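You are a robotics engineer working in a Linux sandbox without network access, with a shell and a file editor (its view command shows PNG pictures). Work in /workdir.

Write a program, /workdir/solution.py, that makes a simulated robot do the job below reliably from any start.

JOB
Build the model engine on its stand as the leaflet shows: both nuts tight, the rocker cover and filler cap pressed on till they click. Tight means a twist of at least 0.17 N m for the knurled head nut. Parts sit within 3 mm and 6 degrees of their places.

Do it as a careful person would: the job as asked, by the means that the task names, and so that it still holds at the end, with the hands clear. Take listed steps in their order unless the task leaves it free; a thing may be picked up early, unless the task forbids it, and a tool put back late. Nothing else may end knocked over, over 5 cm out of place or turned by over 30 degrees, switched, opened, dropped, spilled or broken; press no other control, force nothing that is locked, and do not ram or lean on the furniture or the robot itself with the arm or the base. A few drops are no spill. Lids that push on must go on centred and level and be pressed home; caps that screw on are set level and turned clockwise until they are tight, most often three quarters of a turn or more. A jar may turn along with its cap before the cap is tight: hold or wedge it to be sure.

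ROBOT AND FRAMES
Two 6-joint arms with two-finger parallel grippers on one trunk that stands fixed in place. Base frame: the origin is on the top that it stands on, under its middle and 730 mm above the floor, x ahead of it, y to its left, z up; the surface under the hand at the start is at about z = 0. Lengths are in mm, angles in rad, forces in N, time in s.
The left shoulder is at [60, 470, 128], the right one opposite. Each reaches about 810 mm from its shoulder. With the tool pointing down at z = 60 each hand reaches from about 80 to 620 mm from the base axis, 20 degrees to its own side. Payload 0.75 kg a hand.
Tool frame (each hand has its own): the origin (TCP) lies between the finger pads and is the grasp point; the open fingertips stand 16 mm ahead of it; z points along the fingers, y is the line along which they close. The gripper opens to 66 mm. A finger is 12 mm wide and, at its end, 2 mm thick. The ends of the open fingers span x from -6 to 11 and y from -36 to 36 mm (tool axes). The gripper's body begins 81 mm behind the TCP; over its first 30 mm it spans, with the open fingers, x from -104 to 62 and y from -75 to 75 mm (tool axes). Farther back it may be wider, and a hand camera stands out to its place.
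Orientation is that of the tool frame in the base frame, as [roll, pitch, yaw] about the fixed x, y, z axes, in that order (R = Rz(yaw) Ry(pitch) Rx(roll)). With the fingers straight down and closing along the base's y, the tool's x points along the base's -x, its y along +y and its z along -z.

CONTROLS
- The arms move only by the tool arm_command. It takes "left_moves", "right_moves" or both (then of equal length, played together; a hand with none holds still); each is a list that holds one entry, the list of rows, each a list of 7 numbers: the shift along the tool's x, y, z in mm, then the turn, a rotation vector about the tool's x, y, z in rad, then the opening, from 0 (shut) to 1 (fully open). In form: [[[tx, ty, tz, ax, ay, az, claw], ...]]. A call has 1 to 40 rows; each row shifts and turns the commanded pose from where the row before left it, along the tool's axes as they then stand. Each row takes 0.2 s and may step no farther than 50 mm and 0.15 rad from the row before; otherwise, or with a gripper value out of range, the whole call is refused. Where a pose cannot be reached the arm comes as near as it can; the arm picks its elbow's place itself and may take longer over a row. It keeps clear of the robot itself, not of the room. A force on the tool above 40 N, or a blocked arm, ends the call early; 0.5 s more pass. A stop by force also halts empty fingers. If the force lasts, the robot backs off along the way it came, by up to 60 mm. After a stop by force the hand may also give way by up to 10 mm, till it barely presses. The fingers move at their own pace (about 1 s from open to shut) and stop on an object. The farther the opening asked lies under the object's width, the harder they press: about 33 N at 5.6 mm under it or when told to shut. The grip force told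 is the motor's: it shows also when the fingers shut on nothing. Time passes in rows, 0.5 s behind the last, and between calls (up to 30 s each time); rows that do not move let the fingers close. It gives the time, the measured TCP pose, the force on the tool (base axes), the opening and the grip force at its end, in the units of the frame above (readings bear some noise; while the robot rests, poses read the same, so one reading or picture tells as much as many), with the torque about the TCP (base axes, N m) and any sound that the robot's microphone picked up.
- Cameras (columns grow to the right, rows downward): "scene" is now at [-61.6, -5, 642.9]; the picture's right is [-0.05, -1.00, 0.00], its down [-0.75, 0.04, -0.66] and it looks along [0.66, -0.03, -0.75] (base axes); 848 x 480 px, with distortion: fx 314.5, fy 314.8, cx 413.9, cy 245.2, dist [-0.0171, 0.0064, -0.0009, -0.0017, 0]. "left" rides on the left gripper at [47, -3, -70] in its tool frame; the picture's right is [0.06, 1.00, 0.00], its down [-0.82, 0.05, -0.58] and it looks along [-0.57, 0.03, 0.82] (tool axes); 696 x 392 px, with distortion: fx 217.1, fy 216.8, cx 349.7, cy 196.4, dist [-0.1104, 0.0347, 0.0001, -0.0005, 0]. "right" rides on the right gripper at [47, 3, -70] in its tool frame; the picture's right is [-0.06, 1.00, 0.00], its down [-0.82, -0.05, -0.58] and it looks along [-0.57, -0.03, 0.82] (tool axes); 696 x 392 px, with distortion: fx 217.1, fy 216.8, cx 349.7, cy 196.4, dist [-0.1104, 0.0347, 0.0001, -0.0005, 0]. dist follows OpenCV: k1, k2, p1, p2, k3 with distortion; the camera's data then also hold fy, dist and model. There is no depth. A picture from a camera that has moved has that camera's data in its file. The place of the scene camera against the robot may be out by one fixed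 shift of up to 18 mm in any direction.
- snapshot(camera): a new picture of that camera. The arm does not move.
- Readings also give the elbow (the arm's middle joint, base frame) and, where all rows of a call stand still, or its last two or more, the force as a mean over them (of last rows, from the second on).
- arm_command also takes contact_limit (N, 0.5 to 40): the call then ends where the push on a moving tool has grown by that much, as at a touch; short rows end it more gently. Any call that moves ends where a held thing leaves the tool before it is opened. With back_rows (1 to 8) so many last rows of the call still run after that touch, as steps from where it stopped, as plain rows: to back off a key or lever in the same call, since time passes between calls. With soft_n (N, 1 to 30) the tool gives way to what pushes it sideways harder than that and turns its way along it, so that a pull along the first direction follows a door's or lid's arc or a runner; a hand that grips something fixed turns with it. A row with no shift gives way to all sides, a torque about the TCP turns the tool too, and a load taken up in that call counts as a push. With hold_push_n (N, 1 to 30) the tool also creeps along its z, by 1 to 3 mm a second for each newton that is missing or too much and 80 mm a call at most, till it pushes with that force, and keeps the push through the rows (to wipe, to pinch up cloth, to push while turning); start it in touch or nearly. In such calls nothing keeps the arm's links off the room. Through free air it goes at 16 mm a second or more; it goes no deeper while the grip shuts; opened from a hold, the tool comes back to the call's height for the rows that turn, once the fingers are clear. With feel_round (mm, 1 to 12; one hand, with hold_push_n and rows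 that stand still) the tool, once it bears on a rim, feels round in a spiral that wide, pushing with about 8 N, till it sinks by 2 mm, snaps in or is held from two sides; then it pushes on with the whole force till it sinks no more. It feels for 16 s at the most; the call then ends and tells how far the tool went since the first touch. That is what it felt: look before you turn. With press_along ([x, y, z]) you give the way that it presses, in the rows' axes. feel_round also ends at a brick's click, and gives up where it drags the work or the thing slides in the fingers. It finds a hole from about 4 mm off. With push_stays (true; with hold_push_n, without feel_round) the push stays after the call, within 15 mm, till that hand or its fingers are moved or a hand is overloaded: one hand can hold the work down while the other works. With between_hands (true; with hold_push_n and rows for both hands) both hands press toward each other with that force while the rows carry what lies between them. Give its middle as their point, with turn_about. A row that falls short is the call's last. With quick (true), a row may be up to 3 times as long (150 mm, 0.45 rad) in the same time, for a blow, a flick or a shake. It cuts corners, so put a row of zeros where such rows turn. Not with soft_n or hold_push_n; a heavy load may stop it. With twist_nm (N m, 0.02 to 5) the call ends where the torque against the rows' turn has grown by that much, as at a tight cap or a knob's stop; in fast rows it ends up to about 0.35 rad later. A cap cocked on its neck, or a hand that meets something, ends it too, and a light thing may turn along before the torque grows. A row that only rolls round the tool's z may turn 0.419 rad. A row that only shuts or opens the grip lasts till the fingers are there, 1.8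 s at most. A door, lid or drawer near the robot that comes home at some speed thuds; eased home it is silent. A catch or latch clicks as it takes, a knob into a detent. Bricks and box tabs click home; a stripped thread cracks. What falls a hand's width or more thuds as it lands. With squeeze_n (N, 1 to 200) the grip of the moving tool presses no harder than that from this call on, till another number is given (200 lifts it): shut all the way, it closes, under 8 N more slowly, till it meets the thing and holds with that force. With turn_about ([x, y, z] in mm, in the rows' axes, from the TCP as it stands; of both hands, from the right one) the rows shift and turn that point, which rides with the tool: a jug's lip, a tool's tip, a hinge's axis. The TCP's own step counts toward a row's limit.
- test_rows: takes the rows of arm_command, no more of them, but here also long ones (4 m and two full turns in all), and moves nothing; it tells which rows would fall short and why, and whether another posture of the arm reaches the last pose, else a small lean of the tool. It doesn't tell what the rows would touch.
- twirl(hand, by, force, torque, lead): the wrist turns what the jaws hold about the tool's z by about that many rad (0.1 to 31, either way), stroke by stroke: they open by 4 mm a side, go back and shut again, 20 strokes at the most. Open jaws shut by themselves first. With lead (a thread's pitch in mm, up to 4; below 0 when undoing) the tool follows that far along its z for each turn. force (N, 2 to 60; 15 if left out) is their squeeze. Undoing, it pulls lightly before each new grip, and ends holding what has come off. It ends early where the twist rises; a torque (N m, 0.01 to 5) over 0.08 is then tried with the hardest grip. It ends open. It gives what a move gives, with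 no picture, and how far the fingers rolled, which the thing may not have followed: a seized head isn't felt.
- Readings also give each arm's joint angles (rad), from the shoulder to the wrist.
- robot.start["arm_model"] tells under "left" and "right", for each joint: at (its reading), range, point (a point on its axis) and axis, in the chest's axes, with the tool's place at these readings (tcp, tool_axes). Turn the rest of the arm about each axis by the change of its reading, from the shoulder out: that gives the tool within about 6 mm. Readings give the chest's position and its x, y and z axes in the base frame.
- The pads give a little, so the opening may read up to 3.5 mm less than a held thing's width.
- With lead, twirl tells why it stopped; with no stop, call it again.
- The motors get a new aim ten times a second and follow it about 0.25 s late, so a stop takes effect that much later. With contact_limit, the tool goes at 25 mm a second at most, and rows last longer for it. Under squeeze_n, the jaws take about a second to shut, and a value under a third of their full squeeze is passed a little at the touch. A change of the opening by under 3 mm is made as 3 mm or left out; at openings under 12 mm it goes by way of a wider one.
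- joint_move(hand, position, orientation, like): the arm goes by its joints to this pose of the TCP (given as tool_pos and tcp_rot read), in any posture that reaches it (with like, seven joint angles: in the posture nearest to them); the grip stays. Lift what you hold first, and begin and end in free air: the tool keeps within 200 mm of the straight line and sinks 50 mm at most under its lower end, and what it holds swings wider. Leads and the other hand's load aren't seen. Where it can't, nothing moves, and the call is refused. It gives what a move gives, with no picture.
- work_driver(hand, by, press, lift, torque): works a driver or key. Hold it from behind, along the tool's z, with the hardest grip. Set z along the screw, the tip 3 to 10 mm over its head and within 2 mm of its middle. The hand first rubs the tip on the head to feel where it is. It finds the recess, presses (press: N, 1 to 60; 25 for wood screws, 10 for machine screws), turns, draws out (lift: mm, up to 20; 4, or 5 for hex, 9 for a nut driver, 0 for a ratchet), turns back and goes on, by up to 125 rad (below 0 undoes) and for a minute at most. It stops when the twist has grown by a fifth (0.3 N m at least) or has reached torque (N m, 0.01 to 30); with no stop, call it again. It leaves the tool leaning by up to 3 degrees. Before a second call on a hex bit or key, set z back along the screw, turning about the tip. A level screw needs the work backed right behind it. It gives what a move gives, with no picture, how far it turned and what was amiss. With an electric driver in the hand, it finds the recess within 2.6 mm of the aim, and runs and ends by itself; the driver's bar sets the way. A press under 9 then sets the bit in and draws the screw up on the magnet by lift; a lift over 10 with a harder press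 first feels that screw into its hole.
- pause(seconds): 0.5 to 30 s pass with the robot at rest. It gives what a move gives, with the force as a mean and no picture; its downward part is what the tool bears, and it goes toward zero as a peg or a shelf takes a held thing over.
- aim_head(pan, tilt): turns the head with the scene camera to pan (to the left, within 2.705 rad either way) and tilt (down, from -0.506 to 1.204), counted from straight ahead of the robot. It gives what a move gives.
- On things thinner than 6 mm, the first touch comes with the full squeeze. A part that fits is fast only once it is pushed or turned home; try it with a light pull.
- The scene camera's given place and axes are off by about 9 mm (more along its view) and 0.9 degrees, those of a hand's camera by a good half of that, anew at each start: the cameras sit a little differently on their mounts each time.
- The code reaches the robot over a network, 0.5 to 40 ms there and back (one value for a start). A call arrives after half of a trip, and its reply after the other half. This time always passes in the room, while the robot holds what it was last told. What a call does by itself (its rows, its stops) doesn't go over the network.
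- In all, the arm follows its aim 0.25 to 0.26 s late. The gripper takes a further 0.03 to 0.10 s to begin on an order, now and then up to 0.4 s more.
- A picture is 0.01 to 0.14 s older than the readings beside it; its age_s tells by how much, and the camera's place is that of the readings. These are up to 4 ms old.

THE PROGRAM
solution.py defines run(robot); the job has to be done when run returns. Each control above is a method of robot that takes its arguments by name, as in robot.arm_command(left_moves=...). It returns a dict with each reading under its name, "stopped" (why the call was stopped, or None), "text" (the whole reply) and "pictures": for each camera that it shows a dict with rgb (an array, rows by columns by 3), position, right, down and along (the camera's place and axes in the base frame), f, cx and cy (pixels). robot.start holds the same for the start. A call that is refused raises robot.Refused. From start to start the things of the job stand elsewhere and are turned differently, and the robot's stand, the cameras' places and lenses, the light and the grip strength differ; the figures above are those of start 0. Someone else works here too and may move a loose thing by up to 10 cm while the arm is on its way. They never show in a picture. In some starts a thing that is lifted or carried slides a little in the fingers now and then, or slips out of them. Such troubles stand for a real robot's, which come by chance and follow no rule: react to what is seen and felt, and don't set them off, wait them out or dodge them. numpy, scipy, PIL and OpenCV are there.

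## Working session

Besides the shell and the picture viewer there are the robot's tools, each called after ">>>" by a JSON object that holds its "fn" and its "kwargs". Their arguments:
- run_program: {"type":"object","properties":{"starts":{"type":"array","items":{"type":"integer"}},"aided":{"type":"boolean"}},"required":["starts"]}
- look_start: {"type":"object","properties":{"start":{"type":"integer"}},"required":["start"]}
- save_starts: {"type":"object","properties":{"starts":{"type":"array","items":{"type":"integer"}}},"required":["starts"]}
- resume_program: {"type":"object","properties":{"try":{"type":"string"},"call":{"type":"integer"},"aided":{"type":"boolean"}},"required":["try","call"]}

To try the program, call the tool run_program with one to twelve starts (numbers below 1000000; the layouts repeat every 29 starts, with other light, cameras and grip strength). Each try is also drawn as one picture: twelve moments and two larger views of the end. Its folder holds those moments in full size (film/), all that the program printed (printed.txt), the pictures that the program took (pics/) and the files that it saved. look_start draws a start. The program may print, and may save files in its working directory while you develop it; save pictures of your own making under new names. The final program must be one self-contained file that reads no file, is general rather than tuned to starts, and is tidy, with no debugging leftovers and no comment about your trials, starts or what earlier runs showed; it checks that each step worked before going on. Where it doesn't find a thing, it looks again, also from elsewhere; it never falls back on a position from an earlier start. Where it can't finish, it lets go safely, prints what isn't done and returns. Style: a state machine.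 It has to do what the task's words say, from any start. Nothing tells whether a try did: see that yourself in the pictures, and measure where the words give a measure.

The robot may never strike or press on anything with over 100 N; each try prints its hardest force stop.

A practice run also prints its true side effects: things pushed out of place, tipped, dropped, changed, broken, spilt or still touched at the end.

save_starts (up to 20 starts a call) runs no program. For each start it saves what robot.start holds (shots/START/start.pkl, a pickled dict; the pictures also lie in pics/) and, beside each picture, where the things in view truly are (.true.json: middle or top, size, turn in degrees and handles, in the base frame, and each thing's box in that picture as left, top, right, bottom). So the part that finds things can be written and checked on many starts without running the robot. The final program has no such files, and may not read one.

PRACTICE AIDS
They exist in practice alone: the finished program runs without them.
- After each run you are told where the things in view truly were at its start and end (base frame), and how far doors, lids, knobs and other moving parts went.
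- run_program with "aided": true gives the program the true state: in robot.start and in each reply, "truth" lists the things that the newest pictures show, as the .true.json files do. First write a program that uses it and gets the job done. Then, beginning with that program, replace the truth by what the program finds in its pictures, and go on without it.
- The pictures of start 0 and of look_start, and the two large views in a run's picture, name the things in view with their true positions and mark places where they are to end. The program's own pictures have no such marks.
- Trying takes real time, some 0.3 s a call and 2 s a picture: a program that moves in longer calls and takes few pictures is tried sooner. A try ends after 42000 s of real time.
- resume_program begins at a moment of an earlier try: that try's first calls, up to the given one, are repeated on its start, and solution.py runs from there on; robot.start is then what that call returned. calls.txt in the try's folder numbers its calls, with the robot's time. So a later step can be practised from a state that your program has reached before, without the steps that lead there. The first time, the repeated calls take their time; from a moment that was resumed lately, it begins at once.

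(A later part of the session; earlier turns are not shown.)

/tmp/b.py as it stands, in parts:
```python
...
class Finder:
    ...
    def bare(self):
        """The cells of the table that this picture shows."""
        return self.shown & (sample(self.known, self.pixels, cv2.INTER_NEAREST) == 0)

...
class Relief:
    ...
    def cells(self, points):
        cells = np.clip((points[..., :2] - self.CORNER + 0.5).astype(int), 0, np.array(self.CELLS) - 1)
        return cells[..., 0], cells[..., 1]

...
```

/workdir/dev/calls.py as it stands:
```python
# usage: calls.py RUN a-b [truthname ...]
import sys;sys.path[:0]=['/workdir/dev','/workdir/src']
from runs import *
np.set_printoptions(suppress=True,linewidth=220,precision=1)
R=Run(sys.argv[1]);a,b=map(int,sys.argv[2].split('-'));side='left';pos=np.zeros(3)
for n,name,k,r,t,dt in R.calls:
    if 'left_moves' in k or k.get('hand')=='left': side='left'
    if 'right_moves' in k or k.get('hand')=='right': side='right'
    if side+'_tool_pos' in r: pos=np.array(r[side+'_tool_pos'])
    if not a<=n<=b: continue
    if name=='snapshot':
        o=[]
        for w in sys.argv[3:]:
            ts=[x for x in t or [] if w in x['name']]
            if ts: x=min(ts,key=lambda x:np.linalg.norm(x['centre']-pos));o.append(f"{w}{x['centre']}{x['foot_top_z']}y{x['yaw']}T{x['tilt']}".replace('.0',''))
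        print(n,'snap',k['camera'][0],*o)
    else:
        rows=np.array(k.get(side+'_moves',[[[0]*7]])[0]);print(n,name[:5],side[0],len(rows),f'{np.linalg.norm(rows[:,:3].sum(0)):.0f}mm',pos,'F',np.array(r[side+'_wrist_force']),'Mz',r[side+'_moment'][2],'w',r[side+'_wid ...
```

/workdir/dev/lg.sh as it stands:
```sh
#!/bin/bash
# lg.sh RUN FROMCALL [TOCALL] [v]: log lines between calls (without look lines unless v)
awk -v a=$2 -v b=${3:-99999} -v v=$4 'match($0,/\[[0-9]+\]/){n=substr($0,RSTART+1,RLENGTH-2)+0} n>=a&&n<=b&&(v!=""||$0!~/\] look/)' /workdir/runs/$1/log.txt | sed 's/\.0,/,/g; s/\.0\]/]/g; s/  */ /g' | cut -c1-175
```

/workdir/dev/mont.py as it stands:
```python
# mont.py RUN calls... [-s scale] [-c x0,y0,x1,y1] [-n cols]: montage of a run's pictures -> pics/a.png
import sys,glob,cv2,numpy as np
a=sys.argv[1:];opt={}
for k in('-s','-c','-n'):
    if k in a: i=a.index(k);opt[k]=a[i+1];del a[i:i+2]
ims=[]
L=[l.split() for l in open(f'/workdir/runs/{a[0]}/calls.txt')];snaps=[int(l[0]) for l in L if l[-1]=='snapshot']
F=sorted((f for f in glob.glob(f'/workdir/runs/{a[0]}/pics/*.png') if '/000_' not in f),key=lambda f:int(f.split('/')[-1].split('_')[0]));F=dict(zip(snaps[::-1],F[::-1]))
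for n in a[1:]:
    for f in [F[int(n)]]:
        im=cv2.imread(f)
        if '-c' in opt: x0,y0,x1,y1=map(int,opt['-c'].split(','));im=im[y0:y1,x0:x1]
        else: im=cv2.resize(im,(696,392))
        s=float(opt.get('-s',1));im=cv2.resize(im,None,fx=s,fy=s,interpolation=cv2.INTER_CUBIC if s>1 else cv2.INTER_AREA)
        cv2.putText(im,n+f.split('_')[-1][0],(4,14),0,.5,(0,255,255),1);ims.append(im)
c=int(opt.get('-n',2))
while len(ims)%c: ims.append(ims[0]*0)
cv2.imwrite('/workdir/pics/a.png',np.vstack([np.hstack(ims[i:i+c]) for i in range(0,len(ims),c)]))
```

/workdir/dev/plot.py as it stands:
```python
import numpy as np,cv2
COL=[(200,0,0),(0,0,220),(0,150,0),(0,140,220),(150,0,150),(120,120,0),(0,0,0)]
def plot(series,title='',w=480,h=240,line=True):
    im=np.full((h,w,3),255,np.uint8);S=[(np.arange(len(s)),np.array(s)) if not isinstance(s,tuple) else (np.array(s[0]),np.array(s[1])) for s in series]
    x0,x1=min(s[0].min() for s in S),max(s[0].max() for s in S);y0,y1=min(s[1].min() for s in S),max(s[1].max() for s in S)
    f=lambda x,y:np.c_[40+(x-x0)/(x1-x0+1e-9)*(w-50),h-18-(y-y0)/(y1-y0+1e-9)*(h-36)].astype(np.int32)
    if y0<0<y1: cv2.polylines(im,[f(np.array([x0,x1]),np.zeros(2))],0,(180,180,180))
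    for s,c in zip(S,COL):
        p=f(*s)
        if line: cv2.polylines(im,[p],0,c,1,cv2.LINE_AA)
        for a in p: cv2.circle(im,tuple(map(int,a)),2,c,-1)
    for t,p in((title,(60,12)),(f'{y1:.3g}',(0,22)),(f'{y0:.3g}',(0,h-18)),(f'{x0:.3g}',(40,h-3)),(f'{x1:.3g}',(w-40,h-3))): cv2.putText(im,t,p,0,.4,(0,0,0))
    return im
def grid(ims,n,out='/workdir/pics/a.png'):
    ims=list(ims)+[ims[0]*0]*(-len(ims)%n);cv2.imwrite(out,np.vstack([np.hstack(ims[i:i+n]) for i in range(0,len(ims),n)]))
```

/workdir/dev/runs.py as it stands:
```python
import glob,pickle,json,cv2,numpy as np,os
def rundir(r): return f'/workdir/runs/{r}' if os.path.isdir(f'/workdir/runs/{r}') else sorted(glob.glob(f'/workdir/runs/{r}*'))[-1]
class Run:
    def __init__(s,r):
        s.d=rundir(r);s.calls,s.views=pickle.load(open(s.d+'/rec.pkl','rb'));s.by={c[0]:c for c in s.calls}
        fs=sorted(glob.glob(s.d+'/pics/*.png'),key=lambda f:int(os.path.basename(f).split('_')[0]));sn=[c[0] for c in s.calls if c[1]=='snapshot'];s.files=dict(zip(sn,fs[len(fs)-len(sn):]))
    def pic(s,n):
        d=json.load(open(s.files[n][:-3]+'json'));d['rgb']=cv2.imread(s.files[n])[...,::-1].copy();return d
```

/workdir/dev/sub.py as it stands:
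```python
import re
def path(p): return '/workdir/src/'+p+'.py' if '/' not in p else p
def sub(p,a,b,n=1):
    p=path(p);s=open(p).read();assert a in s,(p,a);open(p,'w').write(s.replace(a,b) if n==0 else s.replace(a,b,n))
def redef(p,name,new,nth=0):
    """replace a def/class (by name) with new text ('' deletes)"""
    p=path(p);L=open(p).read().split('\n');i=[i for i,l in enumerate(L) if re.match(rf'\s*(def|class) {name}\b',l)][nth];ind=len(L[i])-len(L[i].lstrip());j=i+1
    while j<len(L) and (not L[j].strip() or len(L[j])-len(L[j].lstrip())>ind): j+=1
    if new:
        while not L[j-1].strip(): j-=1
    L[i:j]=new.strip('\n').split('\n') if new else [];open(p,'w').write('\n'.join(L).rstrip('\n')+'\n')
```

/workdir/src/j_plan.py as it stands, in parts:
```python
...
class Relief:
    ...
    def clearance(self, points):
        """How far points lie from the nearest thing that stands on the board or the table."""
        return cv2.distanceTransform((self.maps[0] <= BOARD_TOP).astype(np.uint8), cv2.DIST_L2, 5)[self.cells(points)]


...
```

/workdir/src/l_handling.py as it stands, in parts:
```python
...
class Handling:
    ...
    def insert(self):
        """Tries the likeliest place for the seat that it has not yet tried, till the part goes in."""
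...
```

```bash
cd /workdir && python3 dev/mont.py 037_start117 335 337 339 341 -s 0.8 -n 2 2>&1 | tail -1; dev/lg.sh 037_start117 332 342 v | grep look | cut -c1-100; sed -n 140,290p src/c_kit.py
```

```text
KeyError: 335
 [334] look s board:312,0.78,0.5 stand:230,0.84,0.6 diator:93,0.82,0.7 block:252,0.85,0.4 gasket:224
 [336] look l board:130,0.59,0.9
 [338] look l board:25,0.96,1.0
 [340] look l board:37,0.96,0.6 gasket:146,0.94,0.8
 [342] look l board:127,0.96,1.0 gasket:55,0.93,0.6

def cover_shape():
    s = Shape()
    body = (-39, 39, -17, 17)
    s.box(*body, 0, 17)
    s.rectangle(*body, 17, (30, 14), RED, 'far', 1.5)
    s.rectangle(*body, 0, (30, 14), RED, 'foot', 1.5)
    s.uprights(*body, 1, 16, 5, RED, 1.5)
    s.drum(0, 0, 4.3, 16, 23)
    s.circle(0, 0, 22.6, 4.3, 16, ANY, 'far')
    s.circle(0, 0, 17, 4.3, 16, ANY, 'band')
    s.rod(0, 0, 17, 22.6, 4.3, 3, ANY)
    s.patch(lattice((-36, -8, 8, 36), (-14, 14), [17]), Z, SCARLET)
    return s


def radiator_shape():
    s = Shape()
    tank, core = (-6.7, 6.7, -28, 28), (-6.1, 6.1, -27.1, 27.1)
    s.box(*tank, 73.5, 86.5)
    s.drum(0, 0, 4, 85, 90)
    s.rectangle(*tank, 86.5, (6, 22), YELLOW, 'far', 2)
    s.rectangle(*tank, 73.5, (6, 22), YELLOW, 'foot', 2)
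    s.uprights(*tank, 74.5, 85.5, 4, YELLOW, 2)
    s.box(*core, 0, 75)
    s.uprights(*core, 13, 73.5, 16, ANY)
    s.rectangle(*core, 12, (4, 16), BLUE, 'foot')
    s.box(*tank, 1, 11)
    s.rectangle(*tank, 0, (4, 16), YELLOW, 'foot', 2)
    s.patch(lattice([0], (-22, -11, 11, 22), [86.5]), Z, BRASS)
    return s


def piston_shape():
    s = Shape()
    s.drum(0, 0, 10, 0, 23.6)
    s.circle(0, 0, 23.4, 5.46, 24, DARK)
    s.circle(0, 0, 24, 9.9, 28, ANY, 'far', 1.0)
    s.circle(0, 0, 21.4, 9.9, 24, LIGHT, 'band')
    s.rod(0, 0, 1, 23, 9.7, 6, ANY)
    s.circle(0, 0, 0, 9.9, 16, ANY, 'foot', 1.0)
    s.circle(0, 0, 15.8, 9.9, 16, DARK, 'band')
    s.patch(24 * Z + 2.5 * ring(8), Z, BROWN)
    s.sleeve((5, 12), 10, GREY)
    return s


def crown_shape():
    """All that shows of a piston in its bore."""
    s = Shape()
    s.drum(0, 0, 10, 0, 23.6)
    s.circle(0, 0, 23.4, 5.46, 24, DARK)
    return s


def lying_piston_shape():
    """Polished faces that stand upright mirror the table, so a fallen part shows other edges."""
    s = Shape()
    s.drum(0, 0, 9, 0, 23.6)
    s.rod(0, 0, 0, 16, 9.6, 10, LIGHT)
    for z, count, ink in ((0.5, 32, LIGHT), (16.2, 20, DARK), (21.5, 20, LIGHT)):
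        s.circle(0, 0, z, 9.5, count, ink, 'band')
    s.circle(0, 0, 23.5, 9.5, 32, DARK, 'end')
    s.circle(0, 0, 24.1, 5.46, 24, DARK)
    s.sleeve((5, 12), 10, GREY)
    s.ribs = np.arange(15.5, 21.5, 0.5)
    return s


def filter_shape():
    s = Shape()
    s.drum(0, 0, 9.8, 0, 31)
    s.drum(0, 0, 7, 29, 34)
    s.circle(0, 0, 33.7, 9.6, 28, BLUE, 'far', 3.5)
    s.rod(0, 0, 1, 18, 9.6, 8, BLUE)
    s.rod(0, 0, 24.3, 30, 9.6, 4, BLUE)
    s.circle(0, 0, 24.3, 9.7, 24, DARK, 'band')
    s.circle(0, 0, 18.1, 10, 24, LIGHT, 'band')
    s.circle(0, 0, 0.3, 9.6, 24, BLUE, 'foot', 1.0)
    s.patch(34 * Z + 3 * ring(4), Z, NAVY)
    s.sleeve((4, 13, 28), 9.7, NAVY)
    return s


def nut_shape():
    s = Shape()
    s.drum(0, 0, 11.4, 4, 14)
    s.drum(0, 0, 6.5, 0, 6)
    s.circle(0, 0, 14, 11.4, 32, YELLOW, 'far', 0.5)
    s.circle(0, 0, 14, 3.07, 16, DARK)
    s.rod(0, 0, 5, 13, 11.45, 4, YELLOW)
    s.circle(0, 0, 4.1, 11.4, 28, YELLOW, 'foot', 0.5)
    s.circle(0, 0, 0, 3.0, 16, DARK, 'under')
    s.circle(0, 0, 0, 6.5, 16, ANY, 'band')
    s.patch(14 * Z + 8 * ring(6), Z, BRASS)
    s.patch(4 * Z + 9 * ring(6), -Z, BRASS)
    s.sleeve([9], 11.3, BRASS)
    return s


def cap_shape():
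    s = Shape()
    s.drum(0, 0, 8.4, 0, 13.5)
    s.circle(0, 0, 14, 8.2, 28, YELLOW, 'far', 1.5)
    s.rod(0, 0, 2, 12, 8.3, 6, YELLOW)
    s.circle(0, 0, 1.2, 8.3, 28, YELLOW, 'foot', 0.5)
    s.circle(0, 0, 0, 4.3, 16, DARK, 'under')
    s.patch(14 * Z + np.vstack([0 * ring(4), 4 * ring(4)]), Z, BRASS)
    s.sleeve([7], 8.3, BRASS)
    return s


def stack_shape():
    s = Shape()
    s.drum(0, 0, 7.5, 0, 22)
    s.drum(0, 0, 9, 20, 45)
    s.drum(0, 0, 5.5, 43, 60)
    s.circle(0, 0, 60, 4.1, 18, DARK)
    s.circle(0, 0, 60, 5.55, 18, ANY, 'far')
    s.rod(0, 0, 50, 60, 5.55, 4, ANY)
    s.rod(0, 0, 21, 45, 8.9, 10, ANY)
    s.circle(0, 0, 45, 9, 24, ANY)
    s.rod(0, 0, 0, 16, 7.45, 6, ANY)
    s.circle(0, 0, 0, 7.45, 14, ANY, 'foot')
    s.sleeve((8, 28, 38, 55), 5.5, GREY)
    return s


def lying_stack_shape():
    s = Shape()
    s.drum(0, 0, 5, 0, 60)
    for low, high, r in ((0, 16, 6.7), (21, 45, 7.7), (50, 60, 4.8)):
        s.rod(0, 0, low, high, r, (high - low) // 2, LIGHT)
    s.circle(0, 0, 0, 7, 20, LIGHT, 'band')
    s.circle(0, 0, 60, 5, 20, DARK, 'end')
    s.circle(0, 0, 60, 4.1, 18, DARK)
    s.sleeve((8, 28, 38, 55), 5.5, GREY)
    s.ribs = np.r_[16:21:0.5, 45:50:0.5]
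    return s


def cleaner_shape():
    s = Shape()
    s.drum(0, 0, 20.2, 0, 15)
    s.drum(0, 0, 12, 13, 17)
    s.circle(0, 0, 14.7, 21, 48, ANY, 'far', 1.0)
    s.circle(0, 0, 13.4, 21, 48, LIGHT, 'band')
    s.circle(0, 0, 0, 20.2, 36, DARK, 'foot')
    s.rod(0, 0, 0, 12, 20.2, 4, DARK)
    s.patch(16 * Z + 15 * ring(10), Z, GREY)
    s.sleeve([6], 20, GREY)
```

```bash
cd /workdir && python3 - <<'E'
import sys; sys.path.insert(0,'dev')
from sub import *
sub('j_plan',"        return cv2.distanceTransform((self.maps[0] <= BOARD_TOP).astype(np.uint8), cv2.DIST_L2, 5)[self.cells(points)]","        bare = self.maps[0] < BOARD_TOP + 3\n        return cv2.distanceTransform(bare.astype(np.uint8), cv2.DIST_L2, 5)[self.cells(points)]")
E
dev/lg.sh 037_start122 27 129 v | grep -v "look s" | sed 's/look \(.\).*/\1/' | tr '\n' ' ' | sed 's/ inspect/\n/g' | sed "s/'//g; s/sight//g; s/, /,/g" | cut -c1-330
```

```text
 [27] r == [27] t=58 real=59 SEARCH radiator  
 [297.8 354.4 14. ]  [31] l   [(piston,90,0.77),(piston,90,0.76),(piston,90,0.75),(piston,90,0.34)]  [33] l   [(piston,90,0.39),(piston,90,0.39),(piston,90,0.39),(piston,90,0.19)]  ADOPT piston 0.39 False me [297.1 363.9 10. ] z10.0 y70.1 T90.0 | true [351,389,10] [-3,24] y-9.0 T90  [35] l 
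 [238.2 220.3 14. ]  [37] l   [(oil filter,0,0.71),(oil filter,180,0.36)]  ADOPT oil filter 0.71 True me [228.8 215.4 26.1] z9.1 y7.4 T0.0 | true [228,214,26] [9,43] y6.0 T0 
 [234.5 154.2 14. ]  [39] l   [(piston,0,0.72),(piston,180,0.33)]  ADOPT piston 0.72 True me [227.4 148. 20.9] z8.9 y1.9 T0.0 | true [226,147,21] [9,33] y66.0 T0 
 [332.7 82.5 14. ]  [41] l   [(piston,0,0.74),(piston,180,0.3)]  ADOPT piston 0.74 True me [322.7 78. 20.9] z8.9 y-0.1 T0.0 | true [321,77,21] [9,33] y-141.0 T0 
 [ 275.7 -233.6 14. ]  [44] r   [(nut,0,0.71),(nut,90,0.44),(nut,90,0.43),(nut,90,0.41)]  ADOPT nut 0.71 True me [ 273.4 -230. 16. ] z9.0 y-0.0 T0.0 | true [270,-232,16] [9,23] y149.0 T0 
 [ 357.9 -295.4 14. ]  [46] r   [(air cleaner,0,0.69),(piston,90,0.17),(piston,90,0.15),(piston,90,0.11)]  ADOPT air cleaner 0.69 True me [ 356.6 -306.5 18. ] z9.0 y0.0 T0.0 | true [353,-308,18] [9,27] y86.0 T0 
 [ 246. -335.7 14. ]  [48] r 
 [ 248.7 -283.6 14. ]  [50] r   [(exhaust stack,0,0.42),(exhaust stack,0,0.42),(exhaust stack,180,0.14),(piston,180,0.1)]  [52] r   [(exhaust stack,0,0.51),(exhaust stack,0,0.51),(exhaust stack,0,0.5),(exhaust stack,180,0.09)]  ADOPT exhaust stack 0.51 True me [ 224.5 -311.2 39.1] z9.1 y-0.0 T0.0 | true [222,-313,39] [9,69] y44.
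 [ 258.2 -393.7 14. ]  [54] r   [(filler cap,0,0.86),(filler cap,90,0.41),(filler cap,90,0.4),(filler cap,90,0.39)]  ADOPT filler cap 0.86 True me [ 255.5 -394.3 15.9] z8.9 y0.1 T0.0 | true [252,-396,16] [9,23] y131.0 T0 
 [ 426.3 -415.2 14. ]  [56] r   [(nut,23,0.7),(nut,21,0.69),(nut,20,0.67),(nut,0,0.61)]  [58] r   [(nut,0,0.76),(nut,0,0.75),(nut,2,0.72),(nut,7,0.71)]  ADOPT nut 0.76 True me [ 421.5 -407.7 16. ] z9.0 y-0.1 T0.0 | true [418,-409,16] [9,23] y-89.0 T0 
 [527.2 323.1 14. ]  [61] l   [(piston,90,0.25),(piston,90,0.23),(piston,90,0.19),(piston,90,0.18)]  [63] l   [(piston,90,0.2),(piston,90,0.2),(piston,180,0.18),(piston,90,0.16)]  [65] l   [(piston,90,0.42),(piston,90,0.42),(piston,90,0.42),(piston,90,0.11)]  ADOPT piston 0.42 True me [545.7 322.4 11.1] z11.3 y-3.5 T90.9 | true 
 [533.1 223.3 13.9]  [67] l 
 [484.1 -80.8 14. ]  [70] r 
 [ 506.6 -308.9 14. ]  [72] r 
 [192.7 332.2 13.9]  [75] l   [(piston,90,0.19),(piston,90,0.18),(piston,90,0.17),(piston,90,0.17)]  [77] l   [(piston,90,0.18),(piston,90,0.18),(piston,90,0.14),(piston,90,0.14)]  [79] l   [(piston,90,0.15),(piston,90,0.15),(piston,90,0.15),(piston,90,0.15)] 
 [ 401. -419.1 14. ]  [82] r   [(piston,0,0.35),(piston,90,0.14),(piston,90,0.12),(piston,90,0.12)]  [84] r 
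 [ 285.1 -413.6 14. ]  [86] r 
 [521.3 157.2 13.9]  [89] l 
 [ 522.6 -280.9 14. ]  [92] r   [(piston,90,0.22),(piston,90,0.18),(piston,180,0.17),(piston,90,0.17)]  [94] r   [(piston,90,0.23),(piston,90,0.21),(piston,90,0.17),(piston,90,0.16)]  [96] r   [(piston,90,0.2),(piston,90,0.17),(piston,90,0.16),(piston,0,0.16)] 
 [ 536.5 -268.7 14. ]  [98] r   [(piston,90,0.25),(piston,180,0.17),(piston,90,0.17),(piston,90,0.15)]  [100] r   [(piston,0,0.19),(piston,90,0.18),(piston,90,0.17),(piston,90,0.15)]  [102] r   [(piston,90,0.2),(piston,90,0.19),(piston,0,0.16),(piston,180,0.16)] 
 [600.5 441.6 13.9]  [105] l 
 [483.5 75.2 13.9]  [107] l 
 [179.5 88.1 13.9]  [110] l 
 [ 210.3 -413.8 14. ]  [113] r   [(piston,90,0.28),(piston,90,0.27),(piston,180,0.22),(piston,90,0.22)]  [119] r   [(piston,90,0.16),(piston,90,0.15),(piston,90,0.13),(piston,90,0.13)]  [124] r   [(piston,90,0.18),(piston,90,0.17),(piston,90,0.17),(piston,90,0.17)] 
 [348.8 382.8 14. ]  [127] l   [(piston,90,0.77),(piston,90,0.76),(piston,90,0.4),(piston,90,0.39)]  [129] l   [(piston,90,0.73),(piston,90,0.73),(piston,90,0.73),(piston,90,0.73)]  ADOPT piston 0.73 True me [351.3 391.5 10.4] z10.5 y-99.1 T90.4 | true [351,389,10] [-3,24] y-9.0 T90 == [129] t=285 real=270 CHOOSE radiator  == [1
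```

```bash
cd /workdir && sed -n 1,40p dev/ov.py; cat dev/t_lie.py | head -50
```

```text
# usage: ov.py run [-z zoom] [-c cols] [-p partname] [-n] calls...
import sys,pickle,glob,cv2,numpy as np,argparse
sys.path.insert(0,'/workdir/dev')
from plot import grid
ap=argparse.ArgumentParser();ap.add_argument('run');ap.add_argument('calls',nargs='+');ap.add_argument('-z',type=float,default=1);ap.add_argument('-c',type=int,default=2);ap.add_argument('-p');ap.add_argument('-n',action='store_true');ap.add_argument('-s',type=int,default=400);a=ap.parse_args()
from runs import Run;R=Run(a.run);V={v[0]:v for v in R.views};ims=[];ns=[]
for c in a.calls: ns+=[n for n in V if int(c.split('-')[0])<=n<=int(c.split('-')[-1])]
for n in ns:
    _,cam,fs=V[n][:3];im=cv2.imread(R.files[n]);im=(255*(im/255.)**.75).astype(np.uint8);z=a.z;o=np.zeros(2);size=(int(696*z),int(392*z))
    if cam=='scene': o=np.array([76,44.])
    if a.p:
        f=[f for f in fs if a.p in f[0]];size=(a.s,a.s);o=((f[0][1].min(0)+f[0][1].max(0))/2 if f else np.array([348,150]))-a.s/2/z
    im=cv2.warpAffine(im,np.array([[z,0,-o[0]*z],[0,z,-o[1]*z]],float),size,flags=cv2.INTER_CUBIC if z>1 else cv2.INTER_AREA)
    for f in ([] if a.n else fs):
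        for p,h in zip((f[1]-o)*z,f[2] if f[2] is not None else np.ones(len(f[1]))): cv2.circle(im,(int(p[0]*16),int(p[1]*16)),12 if z<=1 else 18,((0,255,0) if f[6] is not False else (0,255,255)) if h>.5 else (255,0,255),-1,cv2.LINE_AA,4)
    if cam!='scene': im=cv2.rotate(im,cv2.ROTATE_180)
    cv2.putText(im,str(n),(4,16),0,.6,(0,255,255),2);ims.append(im)
grid(ims,min(a.c,len(ims)))
# t_lie.py RUN CK kindname calls... : re-judge recorded views offline and draw zoomed overlays
from t_plan import *
def views(run,ck,calls):
    R=Run(run);job=load(run,ck);w=job.world;V={v[0]:v for v in R.views};out=[]
    for n in calls:
        a=[a for a in w.arms if a.side==V[n][1]][0];d=R.pic(n);a.width=[c for c in R.calls if c[0]<n and a.side+'_width' in c[3]][-1][3][a.side+'_width']
        a.stands_at(camera_pose(d)@inverse(a.mount));v=View(w,a.camera,d);v.track(w.board);f=Finder(v);out.append(f)
    return R,job,out
def draw(f,g,z=5,half=30):
    o=Outline(f.picture,g.kind.shape_at(g.world),f.into@g.world,());fit=Fit(f.picture,g.kind.shape_at(g.world),f.into@g.world,np.diag(spread(1.5,1)**2),f.into@g.world,(),(3,2,1.5))
    uv=f.picture.project(apply(f.into,g.middle));a=crop({'rgb':f.picture.rgb.astype('u1')},uv,half,z);a=cv2.normalize(a,None,0,255,cv2.NORM_MINMAX);b=a.copy()
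    for p,h in zip((fit.outline.pixels-uv+half)*z,fit.hits): cv2.circle(b,(int(p[0]*16),int(p[1]*16)),18,(0,255,0) if h>.5 else (255,0,255),-1,cv2.LINE_AA,4)
    cv2.putText(b,f'{fit.share:.2f}',(2,14),0,.5,(0,255,255));return a,b
if __name__=='__main__':
    run,ck,name,*calls=sys.argv[1:];R,job,F=views(run,int(ck),list(map(int,calls)));k=[k for k in KINDS if name in k.name][0]
    t=[t for t in R.by[int(calls[0])][4] if name in t['name'] and t['tilt']>45][0];G=[]
    for f in F:
        sp=min((s for _,s in f.spots(20)),key=lambda s:length(s-t['centre']));g=ranked(f.sight([k],sp))[:5];G+=g;print([(round(tilt_of(x.world)/DEG),round(bearing(x.world[:3,2])/DEG),round(float(x.merit),2)) for x in g])
    G=ranked([agreed(F,g) for g in G]);print('ALL',[(round(tilt_of(x.world)/DEG),round(bearing(x.world[:3,2])/DEG),round(float(x.merit),2)) for x in G[:8]])
    I=[draw(f,f.judge(G[0],3),*((5,30) if k.height<40 else (2.5,60))) for f in F];grid([i[0] for i in I]+[i[1] for i in I],len(I))
```

```bash
cd /workdir && OMP_NUM_THREADS=1 python3 dev/t_lie.py 037_start122 27 piston 61 63 65 521 523 2>&1 | tail -7; python3 dev/mont.py 037_start122 61 65 -s 0.8 >/dev/null; cp pics/a.png pics/b.png; OMP_NUM_THREADS=1 python3 dev/t_lie.py 037_start122 27 piston 61 63 65 521 >/dev/null
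```

```text
[(90, -89, 0.25), (90, 90, 0.23), (90, 0, 0.22), (90, 179, 0.19), (90, 180, 0.19)]
[(180, 0, 0.23), (90, -90, 0.19), (90, 0, 0.17), (90, 1, 0.16), (90, 90, 0.15)]
[(90, -3, 0.73), (90, -3, 0.72), (90, -3, 0.72), (90, 176, 0.36), (90, 176, 0.36)]
[(90, -2, 0.36), (90, -3, 0.35), (90, -2, 0.35), (90, 177, 0.27), (90, 81, 0.17)]
[(90, 178, 0.29), (90, -2, 0.27), (180, 0, 0.26), (90, -168, 0.16), (90, -1, 0.16)]
ALL [(90, -2, 0.5), (90, -2, 0.5), (90, -2, 0.5), (90, -2, 0.5), (90, -2, 0.49), (90, -2, 0.49), (90, -2, 0.49), (90, 178, 0.32)]
```

View /workdir/pics/a.png

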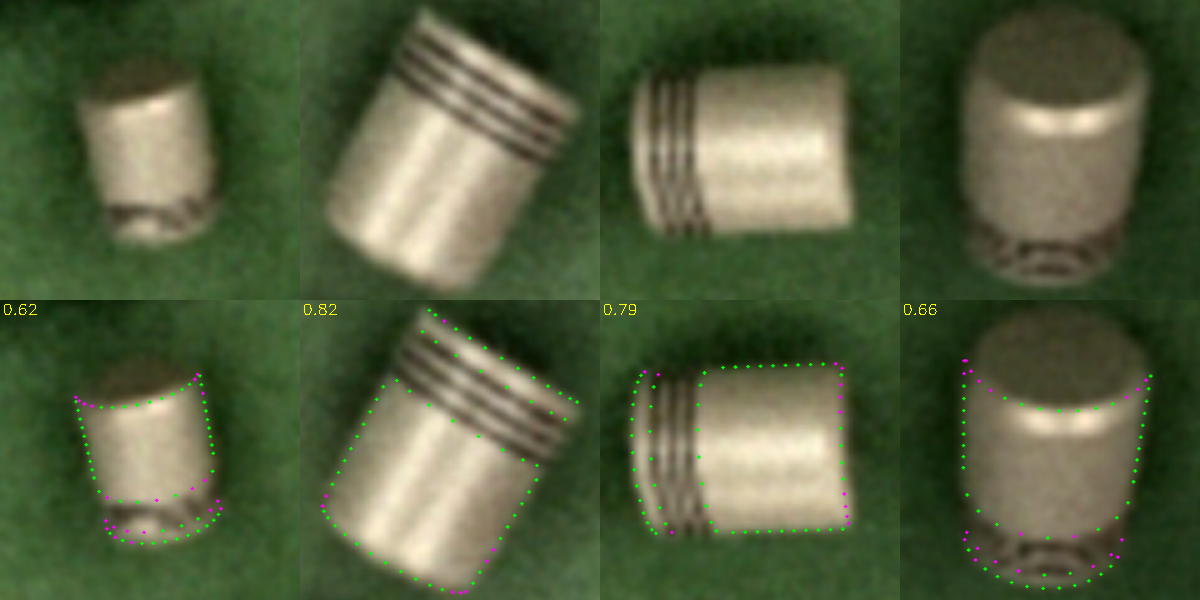

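```bash
cd /workdir && python3 dev/calls.py 037_start122 520-541 piston | cut -c1-130; python3 dev/ov.py 037_start122 523 525 531 533 535 541 -p piston -z 2.2 -c 3 -s 380
```

```text
520 arm_c l 15 406mm [536.3 320.6  73.5] F [ 0.9 -0.6  1.7] Mz -0.02 w 34.0  
521 snap l piston[552, 320, 10][-4, 24]y-92T90
522 arm_c l 3 27mm [535.4 323.6  45.9] F [1.5 0.4 2.6] Mz -0.02 w 34.0  
523 snap l piston[552, 320, 10][-4, 24]y-92T90
524 arm_c l 4 18mm [537.6 324.8  27.6] F [1.9 0.5 2.3] Mz -0.01 w 34.0  
525 snap l piston[552, 320, 10][-4, 24]y-92T90
526 arm_c l 3 5mm [534.5 323.6  19.8] F [-4.6  1.4  1.1] Mz 0.03 w 34.0  
527 arm_c l 6 3mm [537.2 322.1  23. ] F [0.6 0.3 2.1] Mz -0.02 w 34.0  
528 arm_c l 2 6mm [535.5 321.6  20.1] F [-5.   2.2 -0.2] Mz 0.0 w 34.0  
529 arm_c l 6 7mm [537.  325.   21.2] F [0.9 0.3 2. ] Mz -0.02 w 34.0  
530 arm_c l 2 9mm [535.9 324.6  20.4] F [ 1.  -1.   0.1] Mz 0.05 w 18.0  
531 snap l piston[552, 320, 10][-4, 24]y-94T90
532 arm_c l 6 43mm [536.5 323.2  55.9] F [-0.8  0.1 -2.9] Mz 0.01 w 18.0  
533 snap l piston[553, 319, 46][31, 60]y-94T90
534 arm_c l 18 164mm [360.2 275.8  55.5] F [ 1.2 -1.2  2.1] Mz -0.03 w 18.0  
535 snap l piston[355, 281, 35][20, 49]y-179T168
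536 arm_c l 4 16mm [358.1 276.   43.5] F [ 4.  -2.6 10.7] Mz -0.03 w 18.0  
537 arm_c l 3 1mm [358.1 276.1  43.6] F [ 1.1 -1.3  8. ] Mz -0.06 w 18.0  
538 arm_c l 3 2mm [358.1 276.   43.5] F [ 1.1  0.2 10.5] Mz -0.02 w 18.0  
539 arm_c l 2 12mm [357.6 275.5  43.2] F [-0.6  1.7  0.1] Mz 0.02 w 34.0  
540 arm_c l 7 51mm [356.4 276.6  87.7] F [ 0.4  0.5 -2.7] Mz 0.05 w 34.0  
541 snap l piston[355, 280, 21][9, 33]y-180T180
```

View /workdir/pics/a.png

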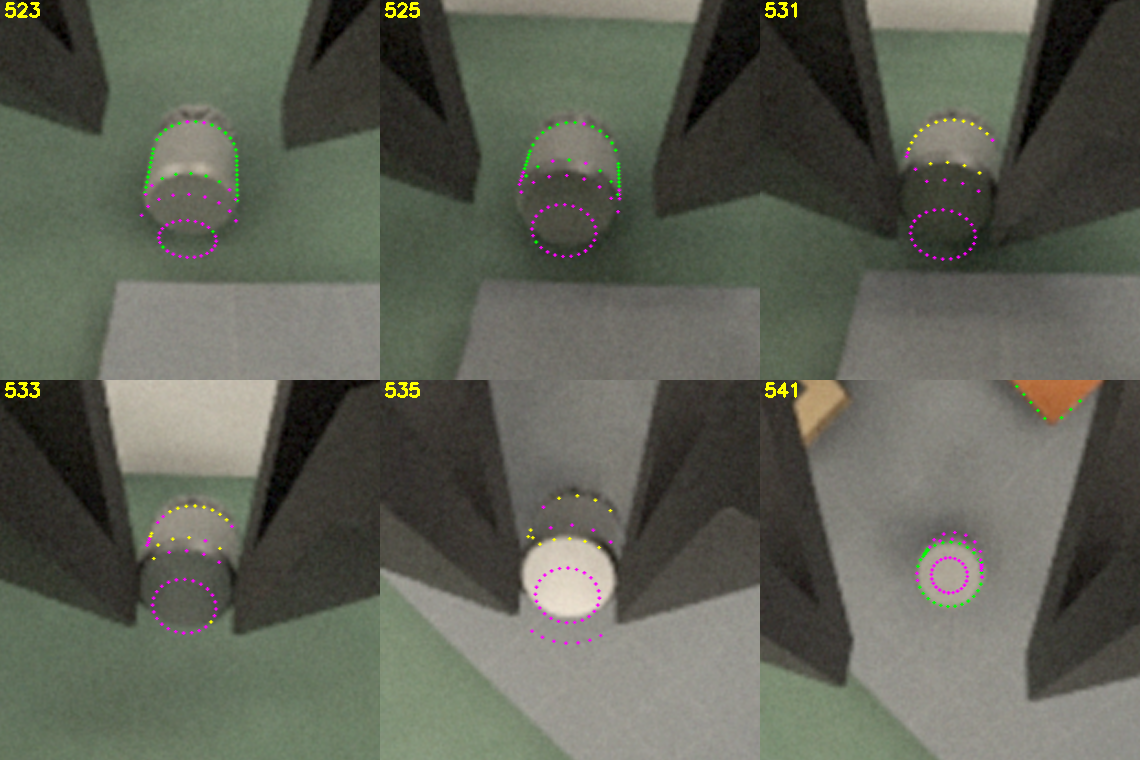

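```bash
cd /workdir && sed -n 5,75p src/b_shape.py; python3 dev/ov.py 037_start122 561 648 650 658 -p piston -z 4 -c 4 -s 290
```

```text
LIGHT, DARK, RED, YELLOW, BLUE, NOT_GREEN, ANY = range(7)
INKS = np.array([[.33, .33, .33], [-.33, -.33, -.33], [1, -1, 0], [.5, .5, -1], [-1, 0, 1], [.7, -.9, .7],
                 [.33, .33, .33]])
GREY, SCARLET, COPPER, BROWN, BRASS, NAVY = np.array(
    [[0, 0, 0], [24, -12, -12], [17, -3, -14], [8, -2, -6], [14, 7, -21], [-16, -3, 19]]) / 100


class Shape:
    """Edge points run anticlockwise round a face, which has more of their ink than what lies outside.

    A point counts where its face is turned to the camera and its back face is not.
    An edge with a radius is the outline of a rod or a rounded corner about that line.
    """

    def __init__(self):
        self.rows, self.paints = np.zeros((0, 15)), np.zeros((0, 9))
        self.boxes, self.drums, self.ribs = [], [], None

    def points(self, places, tangents, ink, face=NIL, back=NIL, radius=0.0):
        rows = np.zeros((len(places), 15))
        rows[:, 0:3], rows[:, 3:6], rows[:, 6:9], rows[:, 9:12] = places, tangents, face, back
        rows[:, 12:] = radius, ink, len(self.rows)
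        self.rows = np.vstack([self.rows, rows])

    def line(self, a, b, count, ink, **how):
        a, b = np.array(a, float), np.array(b, float)
        self.points(a + np.outer(np.linspace(0, 1, count + 2)[1:-1], b - a), unit(b - a), ink, **how)

    def circle(self, x, y, z, r, count, ink, which='top', radius=0.0):
        """A level circle: on a 'top' or 'under' face, the outline of a 'far' rim or a 'foot', a 'band' round it,
        or the band at its upper 'end' while the top is turned away."""
        out, sign = ring(count), 1 if which in ('top', 'far') else -1
        places, tangents = (x, y, z - sign * radius) + out * (r - radius), cross(Z, out)
        if which in ('top', 'under'):
            self.points(places, sign * tangents, ink, sign * Z)
        elif which in ('band', 'end'):
            self.points(places, tangents, ink, out, Z * (which == 'end'))
        else:
            self.points(places, sign * tangents, ink, sign * Z, out, radius)
            self.points(places, -sign * tangents, ink, out, sign * Z, radius)

    def patch(self, places, normals, tint):
        """Points of its surface that have a tint."""
        self.paints = np.vstack([self.paints, np.hstack(np.broadcast_arrays(places, normals, tint))])

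    def sleeve(self, heights, r, tint):
        for z in heights:
            self.patch(z * Z + r * ring(12), ring(12), tint)

    def rod(self, x, y, z0, z1, r, count, ink):
        self.line((x, y, z0), (x, y, z1), count, ink, radius=r)
        self.line((x, y, z1), (x, y, z0), count, ink, radius=r)

    def rectangle(self, x0, x1, y0, y1, z, counts, ink, which='top', radius=0.0):
        """A level rectangle, of the same three kinds as a circle."""
        z += radius if which == 'foot' else -radius
        x0, x1, y0, y1 = x0 + radius, x1 - radius, y0 + radius, y1 - radius
        corners = [(x0, y0, z), (x1, y0, z), (x1, y1, z), (x0, y1, z)]
        for i, out in enumerate((-Y, X, Y, -X)):
            a, b = corners[i], corners[(i + 1) % 4]
            if which == 'foot':
                self.line(a, b, counts[i % 2], ink, face=out, radius=radius)
            else:
                self.line(a, b, counts[i % 2], ink, face=Z, back=out if which == 'far' else NIL, radius=radius)

    def uprights(self, x0, x1, y0, y1, z0, z1, count, ink, radius=0.0):
        """The upright edges of a box, where they are its outline."""
        x0, x1, y0, y1 = x0 + radius, x1 - radius, y0 + radius, y1 - radius
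        sides = (-X, -Y, X, Y, -X)
        for i, (x, y) in enumerate([(x0, y0), (x1, y0), (x1, y1), (x0, y1)]):
```

View /workdir/pics/a.png

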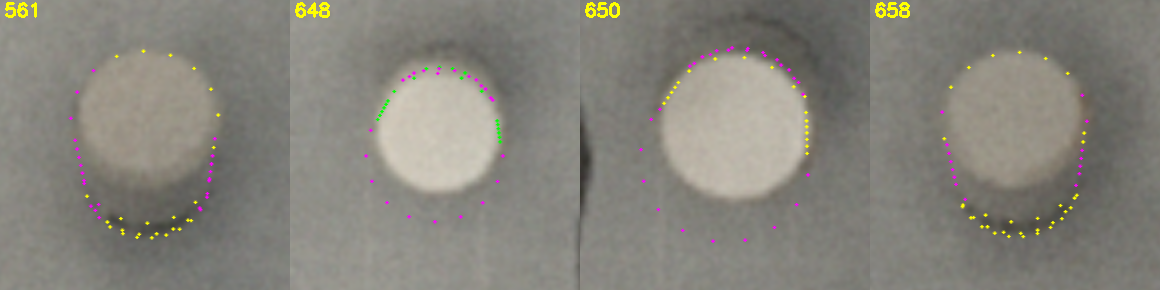

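```bash
cd /workdir; ls; ls runs | tail -20; wc -l src/*.py; cat solution.py
```

```text
dev
pics
runs
shots
solution.py
src
src_023
start0
028_start42
028_start47
029_start100
029_start101
030_start100
030_start113
032_start107
032_start108
032_start112
032_start116
033_start112
033_start113
034_start118
034_start145
035_start120
035_start147
036_start123
036_start127
037_start117
037_start122
   107 src/a_geometry.py
   128 src/b_shape.py
   399 src/c_kit.py
    51 src/d_linkage.py
   166 src/e_belief.py
   189 src/f_picture.py
   210 src/g_arm.py
   156 src/h_world.py
   229 src/i_finding.py
   358 src/j_plan.py
   168 src/k_scout.py
   398 src/l_handling.py
   185 src/m_job.py
  2744 total
import sys; sys.path[:0]=['/workdir/dev']
import harness,x_job
x_job.STOP[0]=lambda job,name: job.setbacks>=3
def run(robot): harness.main(robot,x_job.body)
```

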